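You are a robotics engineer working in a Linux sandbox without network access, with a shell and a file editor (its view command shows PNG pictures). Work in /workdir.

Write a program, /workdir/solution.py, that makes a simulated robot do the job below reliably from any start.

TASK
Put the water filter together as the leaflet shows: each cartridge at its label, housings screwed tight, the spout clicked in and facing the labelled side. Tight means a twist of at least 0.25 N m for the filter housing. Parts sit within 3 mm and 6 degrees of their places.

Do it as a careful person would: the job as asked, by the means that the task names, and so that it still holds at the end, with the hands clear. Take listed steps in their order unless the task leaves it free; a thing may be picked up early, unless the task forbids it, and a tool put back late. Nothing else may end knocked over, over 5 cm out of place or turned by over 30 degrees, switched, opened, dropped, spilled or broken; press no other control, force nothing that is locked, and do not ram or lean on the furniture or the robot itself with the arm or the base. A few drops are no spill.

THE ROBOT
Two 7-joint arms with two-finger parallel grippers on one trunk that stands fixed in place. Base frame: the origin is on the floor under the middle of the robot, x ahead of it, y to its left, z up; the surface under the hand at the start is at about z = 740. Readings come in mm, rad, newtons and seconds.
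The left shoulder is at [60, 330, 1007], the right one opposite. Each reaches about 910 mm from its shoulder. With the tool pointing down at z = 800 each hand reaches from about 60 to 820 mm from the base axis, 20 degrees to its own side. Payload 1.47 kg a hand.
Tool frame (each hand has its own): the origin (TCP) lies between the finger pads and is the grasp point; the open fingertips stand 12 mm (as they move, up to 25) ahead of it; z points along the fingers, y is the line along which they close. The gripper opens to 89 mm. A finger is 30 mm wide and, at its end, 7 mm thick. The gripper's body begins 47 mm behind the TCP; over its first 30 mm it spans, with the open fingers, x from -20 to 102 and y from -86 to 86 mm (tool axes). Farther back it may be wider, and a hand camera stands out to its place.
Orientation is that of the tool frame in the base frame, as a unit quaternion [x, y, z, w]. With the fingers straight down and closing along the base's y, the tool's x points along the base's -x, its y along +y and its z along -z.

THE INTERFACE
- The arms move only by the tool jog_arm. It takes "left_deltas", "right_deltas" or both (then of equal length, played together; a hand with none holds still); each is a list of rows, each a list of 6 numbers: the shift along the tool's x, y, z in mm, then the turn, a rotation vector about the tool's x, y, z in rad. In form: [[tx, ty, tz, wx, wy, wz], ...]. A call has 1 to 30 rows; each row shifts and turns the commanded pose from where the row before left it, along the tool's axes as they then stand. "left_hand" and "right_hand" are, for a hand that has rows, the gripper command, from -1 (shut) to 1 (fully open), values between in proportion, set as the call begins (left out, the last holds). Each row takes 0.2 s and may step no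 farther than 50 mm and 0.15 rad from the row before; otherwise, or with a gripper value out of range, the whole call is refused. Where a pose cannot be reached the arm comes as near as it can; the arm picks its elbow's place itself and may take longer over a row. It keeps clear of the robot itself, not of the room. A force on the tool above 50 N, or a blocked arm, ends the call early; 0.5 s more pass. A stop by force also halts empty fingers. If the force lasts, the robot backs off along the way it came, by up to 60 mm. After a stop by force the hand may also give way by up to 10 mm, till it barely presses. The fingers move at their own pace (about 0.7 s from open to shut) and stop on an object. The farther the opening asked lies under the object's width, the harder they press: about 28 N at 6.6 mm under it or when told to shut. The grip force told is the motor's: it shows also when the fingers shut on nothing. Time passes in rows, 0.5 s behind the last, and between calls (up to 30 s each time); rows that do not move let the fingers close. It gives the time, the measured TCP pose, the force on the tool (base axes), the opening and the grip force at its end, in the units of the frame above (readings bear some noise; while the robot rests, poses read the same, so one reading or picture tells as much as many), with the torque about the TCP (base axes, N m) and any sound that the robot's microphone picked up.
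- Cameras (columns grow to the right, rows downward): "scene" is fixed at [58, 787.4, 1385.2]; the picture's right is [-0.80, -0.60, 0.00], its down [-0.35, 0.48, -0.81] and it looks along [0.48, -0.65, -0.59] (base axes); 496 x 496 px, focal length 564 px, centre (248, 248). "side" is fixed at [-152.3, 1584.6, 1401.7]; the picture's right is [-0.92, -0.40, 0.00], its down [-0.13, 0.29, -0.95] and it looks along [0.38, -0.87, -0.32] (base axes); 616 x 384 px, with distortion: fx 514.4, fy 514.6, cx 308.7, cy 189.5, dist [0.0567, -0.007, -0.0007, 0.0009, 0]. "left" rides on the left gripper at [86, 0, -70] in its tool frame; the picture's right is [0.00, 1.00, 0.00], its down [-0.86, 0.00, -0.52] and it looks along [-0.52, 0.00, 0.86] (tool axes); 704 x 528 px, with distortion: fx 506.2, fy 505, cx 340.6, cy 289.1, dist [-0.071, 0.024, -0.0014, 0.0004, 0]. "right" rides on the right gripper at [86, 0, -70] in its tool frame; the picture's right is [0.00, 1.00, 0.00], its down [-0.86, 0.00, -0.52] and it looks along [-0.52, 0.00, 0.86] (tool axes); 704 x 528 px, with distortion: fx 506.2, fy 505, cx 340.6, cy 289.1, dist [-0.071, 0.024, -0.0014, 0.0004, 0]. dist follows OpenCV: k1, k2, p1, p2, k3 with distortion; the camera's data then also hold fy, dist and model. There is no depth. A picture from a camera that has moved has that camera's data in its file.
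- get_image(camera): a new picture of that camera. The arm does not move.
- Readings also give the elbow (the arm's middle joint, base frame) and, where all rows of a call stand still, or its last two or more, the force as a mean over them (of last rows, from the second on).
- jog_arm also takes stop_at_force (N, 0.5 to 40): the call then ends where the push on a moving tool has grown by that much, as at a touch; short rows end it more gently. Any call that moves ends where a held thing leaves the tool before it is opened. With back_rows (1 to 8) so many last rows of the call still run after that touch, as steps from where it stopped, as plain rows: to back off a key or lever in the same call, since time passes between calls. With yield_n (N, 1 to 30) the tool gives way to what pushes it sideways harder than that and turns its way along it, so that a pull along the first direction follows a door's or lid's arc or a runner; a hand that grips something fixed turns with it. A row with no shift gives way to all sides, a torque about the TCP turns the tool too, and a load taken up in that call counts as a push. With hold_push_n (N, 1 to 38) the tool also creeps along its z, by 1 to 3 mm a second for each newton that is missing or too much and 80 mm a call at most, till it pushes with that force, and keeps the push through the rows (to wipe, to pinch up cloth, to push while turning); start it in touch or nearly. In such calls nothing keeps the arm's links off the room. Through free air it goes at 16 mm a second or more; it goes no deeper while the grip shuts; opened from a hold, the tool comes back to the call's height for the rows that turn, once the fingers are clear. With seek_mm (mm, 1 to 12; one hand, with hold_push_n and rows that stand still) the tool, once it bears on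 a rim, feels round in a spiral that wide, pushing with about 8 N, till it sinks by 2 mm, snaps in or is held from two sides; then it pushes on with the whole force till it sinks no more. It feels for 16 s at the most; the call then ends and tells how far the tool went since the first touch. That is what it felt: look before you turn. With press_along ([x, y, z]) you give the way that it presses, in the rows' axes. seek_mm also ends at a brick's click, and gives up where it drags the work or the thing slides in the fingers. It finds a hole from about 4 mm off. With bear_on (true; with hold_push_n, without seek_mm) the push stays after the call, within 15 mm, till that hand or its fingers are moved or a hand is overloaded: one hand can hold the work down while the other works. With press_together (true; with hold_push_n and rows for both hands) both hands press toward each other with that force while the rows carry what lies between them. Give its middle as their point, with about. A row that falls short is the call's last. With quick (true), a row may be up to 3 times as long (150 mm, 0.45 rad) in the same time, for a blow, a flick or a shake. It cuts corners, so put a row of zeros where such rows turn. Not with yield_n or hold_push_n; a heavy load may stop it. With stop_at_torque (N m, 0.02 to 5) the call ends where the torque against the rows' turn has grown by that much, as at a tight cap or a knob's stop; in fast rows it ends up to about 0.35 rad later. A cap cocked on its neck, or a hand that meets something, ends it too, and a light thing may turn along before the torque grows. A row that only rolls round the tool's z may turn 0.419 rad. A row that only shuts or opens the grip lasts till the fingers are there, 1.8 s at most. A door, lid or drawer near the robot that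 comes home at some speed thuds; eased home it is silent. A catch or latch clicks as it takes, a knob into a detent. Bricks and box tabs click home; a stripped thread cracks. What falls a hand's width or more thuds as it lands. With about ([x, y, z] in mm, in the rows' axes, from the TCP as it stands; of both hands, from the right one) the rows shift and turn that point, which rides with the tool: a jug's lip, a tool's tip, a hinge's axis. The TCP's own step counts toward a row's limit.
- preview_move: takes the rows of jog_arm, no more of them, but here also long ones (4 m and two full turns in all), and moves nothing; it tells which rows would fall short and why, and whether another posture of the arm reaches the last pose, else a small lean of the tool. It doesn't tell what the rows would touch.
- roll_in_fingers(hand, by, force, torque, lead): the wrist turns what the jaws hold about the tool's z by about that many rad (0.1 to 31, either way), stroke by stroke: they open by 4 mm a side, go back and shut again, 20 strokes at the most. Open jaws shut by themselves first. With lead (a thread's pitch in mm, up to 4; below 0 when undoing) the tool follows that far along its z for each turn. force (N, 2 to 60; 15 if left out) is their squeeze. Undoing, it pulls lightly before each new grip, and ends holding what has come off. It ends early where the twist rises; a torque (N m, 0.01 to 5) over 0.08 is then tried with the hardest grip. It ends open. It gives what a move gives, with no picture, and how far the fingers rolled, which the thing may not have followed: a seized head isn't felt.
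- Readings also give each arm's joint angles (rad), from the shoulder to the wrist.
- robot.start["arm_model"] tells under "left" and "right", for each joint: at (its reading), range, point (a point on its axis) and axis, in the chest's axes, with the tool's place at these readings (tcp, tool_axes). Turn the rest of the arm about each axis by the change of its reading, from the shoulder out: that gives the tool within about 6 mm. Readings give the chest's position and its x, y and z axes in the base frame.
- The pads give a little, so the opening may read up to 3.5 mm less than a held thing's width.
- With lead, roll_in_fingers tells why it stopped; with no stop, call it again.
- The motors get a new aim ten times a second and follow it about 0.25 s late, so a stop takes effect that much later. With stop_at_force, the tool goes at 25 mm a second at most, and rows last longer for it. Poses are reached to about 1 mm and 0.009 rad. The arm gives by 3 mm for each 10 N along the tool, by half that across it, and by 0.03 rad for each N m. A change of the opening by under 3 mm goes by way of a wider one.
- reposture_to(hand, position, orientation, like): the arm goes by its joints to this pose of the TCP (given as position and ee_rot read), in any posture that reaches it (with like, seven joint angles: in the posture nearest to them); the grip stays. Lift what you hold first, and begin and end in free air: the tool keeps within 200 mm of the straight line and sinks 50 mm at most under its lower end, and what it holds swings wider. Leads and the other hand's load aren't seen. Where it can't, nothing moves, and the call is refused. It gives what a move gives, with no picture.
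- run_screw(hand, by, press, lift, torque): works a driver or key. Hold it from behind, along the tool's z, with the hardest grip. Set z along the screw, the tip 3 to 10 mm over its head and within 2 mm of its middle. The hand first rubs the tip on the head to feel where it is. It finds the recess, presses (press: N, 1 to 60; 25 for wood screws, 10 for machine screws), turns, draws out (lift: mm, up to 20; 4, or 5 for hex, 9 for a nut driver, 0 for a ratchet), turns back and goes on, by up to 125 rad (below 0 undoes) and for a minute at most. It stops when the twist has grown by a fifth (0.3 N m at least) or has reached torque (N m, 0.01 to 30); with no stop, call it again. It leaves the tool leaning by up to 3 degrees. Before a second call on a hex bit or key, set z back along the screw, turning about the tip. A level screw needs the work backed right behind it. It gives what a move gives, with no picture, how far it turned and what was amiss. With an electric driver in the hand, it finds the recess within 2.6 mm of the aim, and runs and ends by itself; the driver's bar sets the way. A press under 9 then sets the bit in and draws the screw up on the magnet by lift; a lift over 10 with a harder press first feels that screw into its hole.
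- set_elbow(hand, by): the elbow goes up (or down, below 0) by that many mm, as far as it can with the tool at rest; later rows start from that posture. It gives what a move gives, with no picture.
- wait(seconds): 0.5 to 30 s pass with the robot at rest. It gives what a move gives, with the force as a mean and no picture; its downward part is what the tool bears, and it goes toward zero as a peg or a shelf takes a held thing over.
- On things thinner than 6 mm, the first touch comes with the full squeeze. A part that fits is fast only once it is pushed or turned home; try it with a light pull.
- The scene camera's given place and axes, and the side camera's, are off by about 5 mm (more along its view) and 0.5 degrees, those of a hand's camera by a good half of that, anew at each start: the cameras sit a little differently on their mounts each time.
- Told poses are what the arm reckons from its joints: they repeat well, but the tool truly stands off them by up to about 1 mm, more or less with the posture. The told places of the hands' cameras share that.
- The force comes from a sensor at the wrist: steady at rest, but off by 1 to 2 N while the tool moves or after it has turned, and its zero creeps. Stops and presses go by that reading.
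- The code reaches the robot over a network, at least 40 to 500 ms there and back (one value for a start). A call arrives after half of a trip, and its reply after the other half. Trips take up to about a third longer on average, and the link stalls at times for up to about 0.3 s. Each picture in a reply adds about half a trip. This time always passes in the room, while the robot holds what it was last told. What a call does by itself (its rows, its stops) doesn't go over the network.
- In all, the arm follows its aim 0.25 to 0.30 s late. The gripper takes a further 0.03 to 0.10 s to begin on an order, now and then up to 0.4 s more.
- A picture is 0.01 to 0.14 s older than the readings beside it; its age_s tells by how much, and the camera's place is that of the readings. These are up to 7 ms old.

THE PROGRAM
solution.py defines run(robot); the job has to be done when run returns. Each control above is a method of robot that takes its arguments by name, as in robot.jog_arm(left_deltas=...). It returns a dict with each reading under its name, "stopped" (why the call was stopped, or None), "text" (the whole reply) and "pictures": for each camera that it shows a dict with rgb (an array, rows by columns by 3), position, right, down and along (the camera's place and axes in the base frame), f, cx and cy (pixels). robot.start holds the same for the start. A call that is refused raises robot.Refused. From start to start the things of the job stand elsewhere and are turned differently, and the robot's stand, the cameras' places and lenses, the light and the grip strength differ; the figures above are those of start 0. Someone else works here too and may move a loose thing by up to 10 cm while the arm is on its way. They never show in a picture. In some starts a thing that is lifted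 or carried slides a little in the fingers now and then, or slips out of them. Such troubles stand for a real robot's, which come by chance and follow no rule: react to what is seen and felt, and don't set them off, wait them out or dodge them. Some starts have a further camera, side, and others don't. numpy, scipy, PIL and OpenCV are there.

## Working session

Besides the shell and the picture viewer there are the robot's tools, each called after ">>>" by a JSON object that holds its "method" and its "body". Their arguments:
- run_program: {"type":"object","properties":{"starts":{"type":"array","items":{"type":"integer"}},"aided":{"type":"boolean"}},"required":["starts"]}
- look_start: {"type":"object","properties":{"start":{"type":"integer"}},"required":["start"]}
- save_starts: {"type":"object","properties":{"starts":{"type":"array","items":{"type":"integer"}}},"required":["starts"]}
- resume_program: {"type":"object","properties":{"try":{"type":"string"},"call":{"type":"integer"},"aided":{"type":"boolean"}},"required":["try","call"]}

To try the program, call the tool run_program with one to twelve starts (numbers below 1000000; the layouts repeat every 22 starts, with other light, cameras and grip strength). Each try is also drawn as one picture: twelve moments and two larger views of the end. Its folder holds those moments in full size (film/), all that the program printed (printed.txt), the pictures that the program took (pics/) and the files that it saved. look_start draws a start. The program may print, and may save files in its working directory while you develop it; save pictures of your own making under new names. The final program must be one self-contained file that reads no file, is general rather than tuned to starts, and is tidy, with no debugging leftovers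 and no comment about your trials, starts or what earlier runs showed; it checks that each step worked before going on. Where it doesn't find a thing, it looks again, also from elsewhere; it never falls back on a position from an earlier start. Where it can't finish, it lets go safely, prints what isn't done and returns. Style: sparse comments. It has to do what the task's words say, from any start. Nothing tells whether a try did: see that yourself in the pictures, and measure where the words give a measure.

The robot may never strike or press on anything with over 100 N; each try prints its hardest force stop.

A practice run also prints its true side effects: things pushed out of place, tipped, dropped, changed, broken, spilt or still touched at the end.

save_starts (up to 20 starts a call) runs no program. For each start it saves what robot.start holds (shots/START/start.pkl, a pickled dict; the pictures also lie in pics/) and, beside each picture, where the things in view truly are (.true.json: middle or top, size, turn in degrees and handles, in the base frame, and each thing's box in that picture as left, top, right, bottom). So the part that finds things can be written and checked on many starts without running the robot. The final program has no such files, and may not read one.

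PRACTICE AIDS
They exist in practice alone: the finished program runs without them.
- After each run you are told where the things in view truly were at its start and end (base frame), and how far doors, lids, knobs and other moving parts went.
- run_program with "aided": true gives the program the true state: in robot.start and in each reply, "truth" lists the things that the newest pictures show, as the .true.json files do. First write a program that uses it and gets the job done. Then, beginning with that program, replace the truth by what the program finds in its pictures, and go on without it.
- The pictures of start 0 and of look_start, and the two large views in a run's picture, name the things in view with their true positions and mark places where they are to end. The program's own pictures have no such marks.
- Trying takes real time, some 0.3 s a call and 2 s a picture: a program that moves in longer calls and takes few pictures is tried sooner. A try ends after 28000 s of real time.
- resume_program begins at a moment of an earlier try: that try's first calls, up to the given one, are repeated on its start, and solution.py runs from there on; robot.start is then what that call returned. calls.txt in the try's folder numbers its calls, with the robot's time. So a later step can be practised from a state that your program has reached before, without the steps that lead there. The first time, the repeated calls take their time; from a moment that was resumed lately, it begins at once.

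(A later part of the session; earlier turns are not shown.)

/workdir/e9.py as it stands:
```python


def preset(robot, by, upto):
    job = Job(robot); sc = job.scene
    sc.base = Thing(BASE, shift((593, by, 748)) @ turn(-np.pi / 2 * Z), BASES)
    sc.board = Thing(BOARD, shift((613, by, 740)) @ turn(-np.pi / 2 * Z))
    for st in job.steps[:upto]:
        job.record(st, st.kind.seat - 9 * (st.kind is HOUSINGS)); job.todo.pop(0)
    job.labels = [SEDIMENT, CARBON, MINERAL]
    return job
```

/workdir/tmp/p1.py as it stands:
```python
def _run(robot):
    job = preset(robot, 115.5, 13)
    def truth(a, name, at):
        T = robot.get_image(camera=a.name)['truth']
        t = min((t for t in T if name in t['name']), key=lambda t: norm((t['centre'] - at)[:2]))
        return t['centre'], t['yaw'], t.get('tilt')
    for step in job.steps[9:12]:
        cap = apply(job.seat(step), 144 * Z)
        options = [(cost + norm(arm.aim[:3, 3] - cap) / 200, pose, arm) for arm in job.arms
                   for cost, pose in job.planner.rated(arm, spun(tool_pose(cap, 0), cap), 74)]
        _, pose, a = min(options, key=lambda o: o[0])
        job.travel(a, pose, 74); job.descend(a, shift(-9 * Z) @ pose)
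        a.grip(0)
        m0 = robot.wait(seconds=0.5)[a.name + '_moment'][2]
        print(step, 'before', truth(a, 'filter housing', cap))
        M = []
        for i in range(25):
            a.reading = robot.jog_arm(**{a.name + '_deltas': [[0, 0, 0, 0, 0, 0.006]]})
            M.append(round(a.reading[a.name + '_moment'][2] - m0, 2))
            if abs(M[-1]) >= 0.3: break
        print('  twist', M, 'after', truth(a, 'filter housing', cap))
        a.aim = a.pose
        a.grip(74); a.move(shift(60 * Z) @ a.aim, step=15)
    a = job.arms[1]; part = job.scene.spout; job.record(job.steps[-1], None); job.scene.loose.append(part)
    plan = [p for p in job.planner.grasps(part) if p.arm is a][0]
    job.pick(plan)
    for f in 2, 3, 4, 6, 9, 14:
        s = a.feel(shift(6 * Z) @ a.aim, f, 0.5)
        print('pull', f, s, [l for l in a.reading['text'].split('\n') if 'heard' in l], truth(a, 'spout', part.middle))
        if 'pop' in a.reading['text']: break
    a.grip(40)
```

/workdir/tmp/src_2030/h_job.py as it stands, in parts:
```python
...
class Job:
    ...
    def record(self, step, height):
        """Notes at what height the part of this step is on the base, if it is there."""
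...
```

```bash
cd /workdir; python3 - <<'E'
s=open('tmp/p1.py').read()
line="    a = job.arms[1]; part = job.scene.spout; job.record(job.steps[-1], None); job.scene.loose.append(part)\n"
s=s.replace(line,"    a = job.arms[1]\n").replace("    def truth(",line+"    def truth(").replace("steps[9:12]","steps[11:12]")
open('tmp/p1.py','w').write(s)
E
cat e9.py tmp/p1.py > tmp/p1b.py; ./mk tmp/p1b.py
```

```text
(no output)
```

>>> {"method": "resume_program", "body": {"try": "041_start136", "call": 383, "aided": true}}

```text
start 136: the program ran to its end; ended at 1035 s after 37 calls; force stops 0; side effects: none; picture: runs/043_start136/film.png
truly, at the start (base frame, mm): housing seal middle [718.0, 215.0, 758.0], turned -90.0 degrees; sediment cartridge middle [581.0, 404.0, 800.0], turned 117.0 degrees; cartridge bung middle [511.0, 233.0, 763.0], turned -17.0 degrees; housing seal middle [718.0, 115.0, 758.0], turned -90.0 degrees; carbon cartridge middle [348.0, 483.0, 792.0], turned 13.0 degrees; cartridge bung middle [384.0, 423.0, 755.0], turned -100.0 degrees; housing seal middle [718.0, 15.0, 758.0], turned -90.0 degrees; mineral cartridge middle [349.0, 275.0, 792.0], turned 75.0 degrees; cartridge bung middle [545.0, 319.0, 763.0], turned 96.0 degrees; filter housing middle [467.0, -3.0, 820.0], turned 171.0 degrees; filter housing middle [554.0, -201.0, 820.0], turned -70.0 degrees; filter housing middle [616.0, -102.0, 820.0], turned -13.0 degrees; filter spout middle [710.0, -198.0, 852.0], turned -160.0 degrees; filter base middle [593.0, 115.0, 783.0], turned -90.0 degrees; prep board middle [613.0, 115.0, 757.0], turned -90.0 degrees
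truly, at the end (base frame, mm): housing seal middle [593.0, 226.0, 783.0], turned -39.0 degrees; sediment cartridge middle [593.0, 226.0, 851.0], turned 88.0 degrees; housing seal middle [593.0, 140.0, 783.0], turned -140.0 degrees; carbon cartridge middle [593.0, 140.0, 851.0], turned -91.0 degrees; housing seal middle [593.0, 55.0, 783.0], turned 143.0 degrees; mineral cartridge middle [593.0, 55.0, 851.0], turned 45.0 degrees; filter housing middle [593.0, 226.0, 857.0], turned -91.0 degrees; filter housing middle [593.0, 56.0, 857.0], turned 11.0 degrees; filter housing middle [593.0, 141.0, 857.0], turned 129.0 degrees; filter spout middle [472.0, 48.0, 796.0], turned 80.0 degrees; filter base middle [593.0, 116.0, 783.0], turned -90.0 degrees; prep board middle [613.0, 115.0, 757.0], turned -90.0 degrees; leaflet middle [883.0, 115.0, 873.0], turned -90.0 degrees
housing at place 3 before ([593.0, 56.0, 857.0], 11.0, 0)
  twist [0.47] after ([593.0, 56.0, 857.0], 11.0, 0)
pull 2 False [] ([557.0, -6.0, 891.0], -94.0, 1)
pull 3 False [] ([557.0, -6.0, 897.0], -94.0, 1)
pull 4 False [] ([557.0, -6.0, 904.0], -94.0, 1)
pull 6 False [] ([557.0, -6.0, 910.0], -94.0, 1)
pull 9 False [] ([557.0, -6.0, 917.0], -94.0, 1)
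pull 14 False [] ([557.0, -6.0, 923.0], -94.0, 1)
t 1034 cpu 2 calls 37 wall 214
```

```bash
cd /workdir; cut -c1-220 runs/043_start136/log.txt; cut -c1-200 runs/042_start136/log.txt | tail -5
```

```text
[4 981s] . jog_arm r [593.4, 54.9, 979.1] op 73.6 F [-0.4, -0.7, -0.9] M [10. -8.  0.]   
[7 986s] . jog_arm r [593.4, 55.2, 927.8] op 58.9 F [0.7, 1.1, 0.0] M [ -5. -24. -18.]   
[8 988s] . wait r [593.4, 55.2, 927.8] op 58.9 F [0.9, 1.2, -0.2] M [ -9.  -5. -27.]   
[12 990s] . jog_arm r [593.4, 55.2, 927.8] op 74.3 F [-0.2, 0.1, -0.1] M [-2. -3.  1.]   
[13 992s] pick spout right cost 0.8 take [546.9  -9.5 964.9] 180/-8 give None
[17 1000s]  . jog_arm r [547.1, -10.4, 1045.1] op 28.1 F [0.4, 0.7, 0.6] M [-10.  10.   0.]   
[18 1000s]  fit#0 sight_part spou ok 52/56 mv [-2.2  1.9 -0.1] tilt 0.8 yaw -181.7 err [-3.6  2.7 -1.1] tilt 0 yaw -90.0
[21 1003s]  fit#1 sight_part spou ok 56/62 mv [ 0.9  0.1 -0. ] tilt 1.7 yaw -183.6 err [-4.3  3.9 -1.8] tilt 0 yaw -90.0
[24 1010s]  . jog_arm r [540.2, -4.1, 963.6] op 9.2 F [0.1, 0.3, 0.4] M [-2. -1.  0.]  heard: pop  
[37 1034s] . jog_arm r [540.8, -4.4, 1001.9] op 39.6 F [0.1, -0.2, -0.3] M [ 2.  0. -1.]   
[23 1011s] . jog_arm l [592.8, 140.4, 929.1] op 58.9 F [-0.2, 0.2, 0.0] M [-22.   6.  10.]   
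[24 1012s] . wait r [339.9, -289.3, 1090.2] op 35.6 F [-1.2, -1.5, -2.5] M [ 28. -15.  -4.]   
[30 1016s] . jog_arm l [592.7, 140.5, 929.1] op 74.3 F [0.1, 0.3, 0.3] M [-6.  2.  0.]   
[35 1027s] . jog_arm l [593.2, 55.9, 940.5] op 74.3 F [-0.1, 0.5, -0.2] M [-4. -1. -2.] stopped in row 22 (left hand): the force on the tool changed  
[36 1029s] . jog_arm l [593.9, 55.7, 940.5] op 74.0 F [-0.4, 1.2, 0.6] M [-8. -2. -5.] stopped in row 3 (left hand): the force on the tool changed   
```

```bash
cd /workdir; cp tmp/solution_2030.py solution.py; cmp solution.py runs/041_start141/solution.py && echo restored; grep -n -i "debug\|truth\|open(\|pickle\|trial\|earlier\|todo:\|fixme" solution.py; grep -n "print(" solution.py; grep -c "#" solution.py
```

```text
restored
1896:                print(f"{self.todo[0]}: {trouble}")
1906:        print(trouble)
1907:    print("Not done: " + ", ".join(map(str, job.todo)) if job.todo else "The filter is assembled.")
29
```

>>> {"method": "run_program", "body": {"starts": [142,143,144,145,146,147]}}

```text
start 142: the program ran to its end; ended at 1195 s after 539 calls; force stops 0; side effects: none; picture: runs/044_start142/film.png
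truly, at the start (base frame, mm): housing seal middle [718.0, 115.0, 758.0], turned -90.0 degrees; sediment cartridge middle [391.0, 261.0, 792.0], turned 39.0 degrees; cartridge bung middle [688.0, 307.0, 763.0], turned -25.0 degrees; housing seal middle [718.0, 15.0, 758.0], turned -90.0 degrees; carbon cartridge middle [467.0, 390.0, 800.0], turned 167.0 degrees; cartridge bung middle [636.0, 456.0, 755.0], turned -156.0 degrees; housing seal middle [718.0, -85.0, 758.0], turned -90.0 degrees; mineral cartridge middle [392.0, 168.0, 792.0], turned 79.0 degrees; cartridge bung middle [631.0, 401.0, 763.0], turned -5.0 degrees; filter housing middle [373.0, -226.0, 770.0], turned -91.0 degrees; filter housing middle [583.0, -352.0, 820.0], turned 119.0 degrees; filter housing middle [628.0, -195.0, 820.0], turned 140.0 degrees; filter spout middle [710.0, -298.0, 852.0], turned -160.0 degrees; filter base middle [593.0, 15.0, 783.0], turned -90.0 degrees; prep board middle [613.0, 15.0, 757.0], turned -90.0 degrees
truly, at the end (base frame, mm): housing seal middle [593.0, 125.0, 783.0], turned -78.0 degrees; sediment cartridge middle [593.0, 125.0, 851.0], turned -80.0 degrees; cartridge bung middle [593.0, 125.0, 907.0], turned -39.0 degrees; housing seal middle [593.0, -44.0, 783.0], turned 130.0 degrees; carbon cartridge middle [593.0, 40.0, 851.0], turned 77.0 degrees; cartridge bung middle [593.0, 40.0, 907.0], turned 159.0 degrees; housing seal middle [593.0, 40.0, 783.0], turned -80.0 degrees; mineral cartridge middle [593.0, -44.0, 851.0], turned -56.0 degrees; cartridge bung middle [593.0, -44.0, 907.0], turned 93.0 degrees; filter housing middle [593.0, -45.0, 857.0], turned -12.0 degrees; filter housing middle [593.0, 125.0, 857.0], turned 80.0 degrees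; filter housing middle [593.0, 40.0, 857.0], turned -92.0 degrees; filter spout middle [557.0, -110.0, 883.0], turned -90.0 degrees; filter base middle [593.0, 15.0, 783.0], turned -90.0 degrees; prep board middle [613.0, 15.0, 757.0], turned -90.0 degrees; leaflet middle [883.0, 15.0, 873.0], turned -90.0 degrees
bung at place 2: a bung is no longer where it was seen
The filter is assembled.

start 143: the program ran to its end; ended at 1082 s after 440 calls; force stops 0; side effects: none; picture: runs/044_start143/film.png
truly, at the start (base frame, mm): housing seal middle [718.0, 65.0, 758.0], turned -90.0 degrees; sediment cartridge middle [531.0, 237.0, 800.0], turned 88.0 degrees; cartridge bung middle [676.0, 162.0, 763.0], turned 153.0 degrees; housing seal middle [718.0, -35.0, 758.0], turned -90.0 degrees; carbon cartridge middle [466.0, 385.0, 800.0], turned 173.0 degrees; cartridge bung middle [672.0, 273.0, 763.0], turned 119.0 degrees; housing seal middle [718.0, -135.0, 758.0], turned -90.0 degrees; mineral cartridge middle [497.0, 150.0, 800.0], turned 29.0 degrees; cartridge bung middle [594.0, 442.0, 755.0], turned -81.0 degrees; filter housing middle [489.0, -313.0, 820.0], turned -65.0 degrees; filter housing middle [593.0, -400.0, 820.0], turned 159.0 degrees; filter housing middle [611.0, -244.0, 820.0], turned -146.0 degrees; filter spout middle [710.0, -348.0, 852.0], turned -160.0 degrees; filter base middle [593.0, -35.0, 783.0], turned -90.0 degrees; prep board middle [613.0, -35.0, 757.0], turned -90.0 degrees
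truly, at the end (base frame, mm): housing seal middle [593.0, -10.0, 783.0], turned -102.0 degrees; sediment cartridge middle [592.0, 75.0, 851.0], turned -2.0 degrees; cartridge bung middle [592.0, -95.0, 907.0], turned 155.0 degrees; housing seal middle [593.0, -95.0, 783.0], turned -144.0 degrees; carbon cartridge middle [592.0, -10.0, 851.0], turned 84.0 degrees; cartridge bung middle [592.0, -10.0, 907.0], turned 91.0 degrees; housing seal middle [593.0, 75.0, 783.0], turned -114.0 degrees; mineral cartridge middle [592.0, -95.0, 851.0], turned -76.0 degrees; cartridge bung middle [592.0, 75.0, 907.0], turned -126.0 degrees; filter housing middle [593.0, -95.0, 857.0], turned -128.0 degrees; filter housing middle [592.0, 75.0, 857.0], turned 125.0 degrees; filter housing middle [593.0, -10.0, 857.0], turned -124.0 degrees; filter spout middle [557.0, -160.0, 883.0], turned -90.0 degrees; filter base middle [593.0, -35.0, 783.0], turned -90.0 degrees; prep board middle [613.0, -35.0, 757.0], turned -90.0 degrees; leaflet middle [883.0, -35.0, 873.0], turned -90.0 degrees
The filter is assembled.

start 144: the program ran to its end; ended at 1161 s after 441 calls; force stops 0; side effects: none; picture: runs/044_start144/film.png
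truly, at the start (base frame, mm): housing seal middle [718.0, 165.0, 758.0], turned -90.0 degrees; sediment cartridge middle [318.0, 167.0, 792.0], turned 160.0 degrees; cartridge bung middle [576.0, 365.0, 763.0], turned -173.0 degrees; housing seal middle [718.0, 65.0, 758.0], turned -90.0 degrees; carbon cartridge middle [348.0, 334.0, 792.0], turned -161.0 degrees; cartridge bung middle [689.0, 326.0, 763.0], turned 66.0 degrees; housing seal middle [718.0, -35.0, 758.0], turned -90.0 degrees; mineral cartridge middle [504.0, 202.0, 800.0], turned -3.0 degrees; cartridge bung middle [661.0, 573.0, 755.0], turned 33.0 degrees; filter housing middle [376.0, -24.0, 770.0], turned 85.0 degrees; filter housing middle [527.0, -214.0, 820.0], turned 90.0 degrees; filter housing middle [612.0, -167.0, 820.0], turned 88.0 degrees; filter spout middle [710.0, -248.0, 852.0], turned -160.0 degrees
truly, at the end (base frame, mm): housing seal middle [593.0, 175.0, 783.0], turned -66.0 degrees; sediment cartridge middle [593.0, 174.0, 851.0], turned 175.0 degrees; cartridge bung middle [593.0, 4.0, 907.0], turned 157.0 degrees; housing seal middle [593.0, 90.0, 783.0], turned 160.0 degrees; carbon cartridge middle [593.0, 89.0, 851.0], turned 124.0 degrees; cartridge bung middle [593.0, 174.0, 907.0], turned 51.0 degrees; housing seal middle [593.0, 5.0, 783.0], turned -95.0 degrees; mineral cartridge middle [593.0, 5.0, 851.0], turned -107.0 degrees; cartridge bung middle [594.0, 89.0, 907.0], turned -11.0 degrees; filter housing middle [593.0, 5.0, 857.0], turned 81.0 degrees; filter housing middle [593.0, 90.0, 857.0], turned -173.0 degrees; filter housing middle [593.0, 175.0, 857.0], turned 96.0 degrees; filter spout middle [557.0, -60.0, 883.0], turned -90.0 degrees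; filter base middle [593.0, 65.0, 783.0], turned -90.0 degrees; prep board middle [613.0, 65.0, 757.0], turned -90.0 degrees; leaflet middle [883.0, 65.0, 873.0], turned -90.0 degrees
The filter is assembled.

start 145: the program ran to its end; ended at 1167 s after 466 calls; force stops 0; side effects: none; picture: runs/044_start145/film.png
truly, at the start (base frame, mm): housing seal middle [718.0, 115.0, 758.0], turned -90.0 degrees; sediment cartridge middle [526.0, 399.0, 800.0], turned -25.0 degrees; cartridge bung middle [651.0, 355.0, 763.0], turned 71.0 degrees; housing seal middle [718.0, 15.0, 758.0], turned -90.0 degrees; carbon cartridge middle [484.0, 520.0, 792.0], turned 133.0 degrees; cartridge bung middle [708.0, 242.0, 763.0], turned -123.0 degrees; housing seal middle [718.0, -85.0, 758.0], turned -90.0 degrees; mineral cartridge middle [478.0, 230.0, 800.0], turned 134.0 degrees; cartridge bung middle [440.0, 326.0, 756.0], turned -16.0 degrees; filter housing middle [494.0, -208.0, 820.0], turned -11.0 degrees; filter housing middle [557.0, -364.0, 820.0], turned 79.0 degrees; filter housing middle [618.0, -220.0, 820.0], turned -5.0 degrees; filter spout middle [710.0, -298.0, 852.0], turned -160.0 degrees; filter base middle [593.0, 15.0, 783.0], turned -90.0 degrees
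truly, at the end (base frame, mm): housing seal middle [592.0, 125.0, 783.0], turned -83.0 degrees; sediment cartridge middle [593.0, 125.0, 851.0], turned -9.0 degrees; cartridge bung middle [593.0, 125.0, 907.0], turned 56.0 degrees; housing seal middle [593.0, -45.0, 783.0], turned -73.0 degrees; carbon cartridge middle [593.0, 40.0, 851.0], turned 29.0 degrees; cartridge bung middle [593.0, 39.0, 907.0], turned -152.0 degrees; housing seal middle [593.0, 40.0, 783.0], turned -77.0 degrees; mineral cartridge middle [593.0, -45.0, 851.0], turned 59.0 degrees; cartridge bung middle [594.0, -45.0, 907.0], turned -29.0 degrees; filter housing middle [593.0, 40.0, 857.0], turned 70.0 degrees; filter housing middle [593.0, 125.0, 857.0], turned 57.0 degrees; filter housing middle [593.0, -45.0, 857.0], turned 118.0 degrees; filter spout middle [557.0, -110.0, 883.0], turned -90.0 degrees; filter base middle [593.0, 15.0, 783.0], turned -90.0 degrees; prep board middle [613.0, 15.0, 757.0], turned -90.0 degrees; leaflet middle [883.0, 15.0, 873.0], turned -90.0 degrees
The filter is assembled.

start 146: the program ran to its end; ended at 1518 s after 708 calls; force stops 0; side effects: none; picture: runs/044_start146/film.png
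truly, at the start (base frame, mm): housing seal middle [718.0, 165.0, 758.0], turned -90.0 degrees; sediment cartridge middle [536.0, 337.0, 800.0], turned -38.0 degrees; cartridge bung middle [475.0, 541.0, 755.0], turned 66.0 degrees; housing seal middle [718.0, 65.0, 758.0], turned -90.0 degrees; carbon cartridge middle [682.0, 363.0, 800.0], turned 144.0 degrees; cartridge bung middle [696.0, 233.0, 763.0], turned 102.0 degrees; housing seal middle [718.0, -35.0, 758.0], turned -90.0 degrees; mineral cartridge middle [399.0, 334.0, 792.0], turned -136.0 degrees; cartridge bung middle [410.0, 413.0, 754.0], turned -168.0 degrees; filter housing middle [372.0, -215.0, 769.0], turned 89.0 degrees; filter housing middle [514.0, -323.0, 820.0], turned -10.0 degrees; filter housing middle [668.0, -145.0, 820.0], turned -178.0 degrees; filter spout middle [710.0, -248.0, 852.0], turned -160.0 degrees; filter base middle [593.0, 65.0, 783.0], turned -90.0 degrees
truly, at the end (base frame, mm): housing seal middle [593.0, 91.0, 783.0], turned -126.0 degrees; sediment cartridge middle [593.0, 175.0, 851.0], turned -23.0 degrees; cartridge bung middle [593.0, 90.0, 907.0], turned 12.0 degrees; housing seal middle [593.0, 175.0, 783.0], turned -7.0 degrees; carbon cartridge middle [593.0, 90.0, 851.0], turned 44.0 degrees; cartridge bung middle [593.0, 175.0, 907.0], turned 102.0 degrees; housing seal middle [593.0, 5.0, 783.0], turned -129.0 degrees; mineral cartridge middle [593.0, 5.0, 851.0], turned 120.0 degrees; cartridge bung middle [593.0, 5.0, 907.0], turned 71.0 degrees; filter housing middle [593.0, 5.0, 857.0], turned 70.0 degrees; filter housing middle [593.0, 90.0, 857.0], turned 103.0 degrees; filter housing middle [593.0, 175.0, 857.0], turned 178.0 degrees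; filter spout middle [557.0, -59.0, 883.0], turned -91.0 degrees; filter base middle [593.0, 65.0, 783.0], turned -90.0 degrees; prep board middle [613.0, 65.0, 757.0], turned -90.0 degrees; leaflet middle [883.0, 65.0, 873.0], turned -90.0 degrees
carbon cartridge at place 2: the left arm did not get where it was sent (stopped in row 11 (left hand): the held thing left the tool; the commanded pose is now the measured one)
spout: the spout has slipped out of the fingers
The filter is assembled.

start 147: the program ran to its end; ended at 1097 s after 474 calls; force stops 0; side effects: none; picture: runs/044_start147/film.png
truly, at the start (base frame, mm): housing seal middle [718.0, 165.0, 758.0], turned -90.0 degrees; sediment cartridge middle [486.0, 293.0, 800.0], turned 96.0 degrees; cartridge bung middle [575.0, 402.0, 763.0], turned 114.0 degrees; housing seal middle [718.0, 65.0, 758.0], turned -90.0 degrees; carbon cartridge middle [680.0, 348.0, 800.0], turned -132.0 degrees; cartridge bung middle [676.0, 453.0, 763.0], turned -47.0 degrees; housing seal middle [718.0, -35.0, 758.0], turned -90.0 degrees; mineral cartridge middle [468.0, 215.0, 800.0], turned 57.0 degrees; cartridge bung middle [398.0, 321.0, 755.0], turned 11.0 degrees; filter housing middle [352.0, -234.0, 769.0], turned 96.0 degrees; filter housing middle [611.0, -330.0, 820.0], turned -33.0 degrees; filter housing middle [643.0, -165.0, 820.0], turned -90.0 degrees; filter spout middle [710.0, -248.0, 852.0], turned -160.0 degrees; filter base middle [593.0, 65.0, 783.0], turned -90.0 degrees; prep board middle [613.0, 65.0, 757.0], turned -90.0 degrees
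truly, at the end (base frame, mm): housing seal middle [593.0, 176.0, 783.0], turned -125.0 degrees; sediment cartridge middle [593.0, 175.0, 851.0], turned 6.0 degrees; cartridge bung middle [594.0, 90.0, 907.0], turned 69.0 degrees; housing seal middle [593.0, 90.0, 783.0], turned 171.0 degrees; carbon cartridge middle [593.0, 90.0, 851.0], turned 152.0 degrees; cartridge bung middle [594.0, 175.0, 907.0], turned -77.0 degrees; housing seal middle [593.0, 5.0, 783.0], turned -39.0 degrees; mineral cartridge middle [593.0, 5.0, 851.0], turned -48.0 degrees; cartridge bung middle [593.0, 5.0, 907.0], turned -34.0 degrees; filter housing middle [593.0, 175.0, 857.0], turned 160.0 degrees; filter housing middle [593.0, 90.0, 857.0], turned -86.0 degrees; filter housing middle [593.0, 5.0, 857.0], turned 35.0 degrees; filter spout middle [557.0, -59.0, 883.0], turned -90.0 degrees; filter base middle [593.0, 65.0, 783.0], turned -90.0 degrees; prep board middle [613.0, 65.0, 757.0], turned -90.0 degrees; leaflet middle [883.0, 65.0, 873.0], turned -90.0 degrees
The filter is assembled.
```

```bash
cd /workdir; cmp solution.py runs/044_start147/solution.py && echo final-in-place; cat runs/04[014]_*/printed.txt | grep -c "left the tool\|slipped"; grep -l "left the tool\|slipped" runs/04[014]_*/printed.txt | wc -l; cat runs/04[014]_*/printed.txt | grep -v "left the tool\|slipped" | sort | uniq -c
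```

```text
final-in-place
11
5
     22 The filter is assembled.
      1 bung at place 2: a bung is no longer where it was seen
      1 bung at place 2: the bung is not properly in the fingers
```

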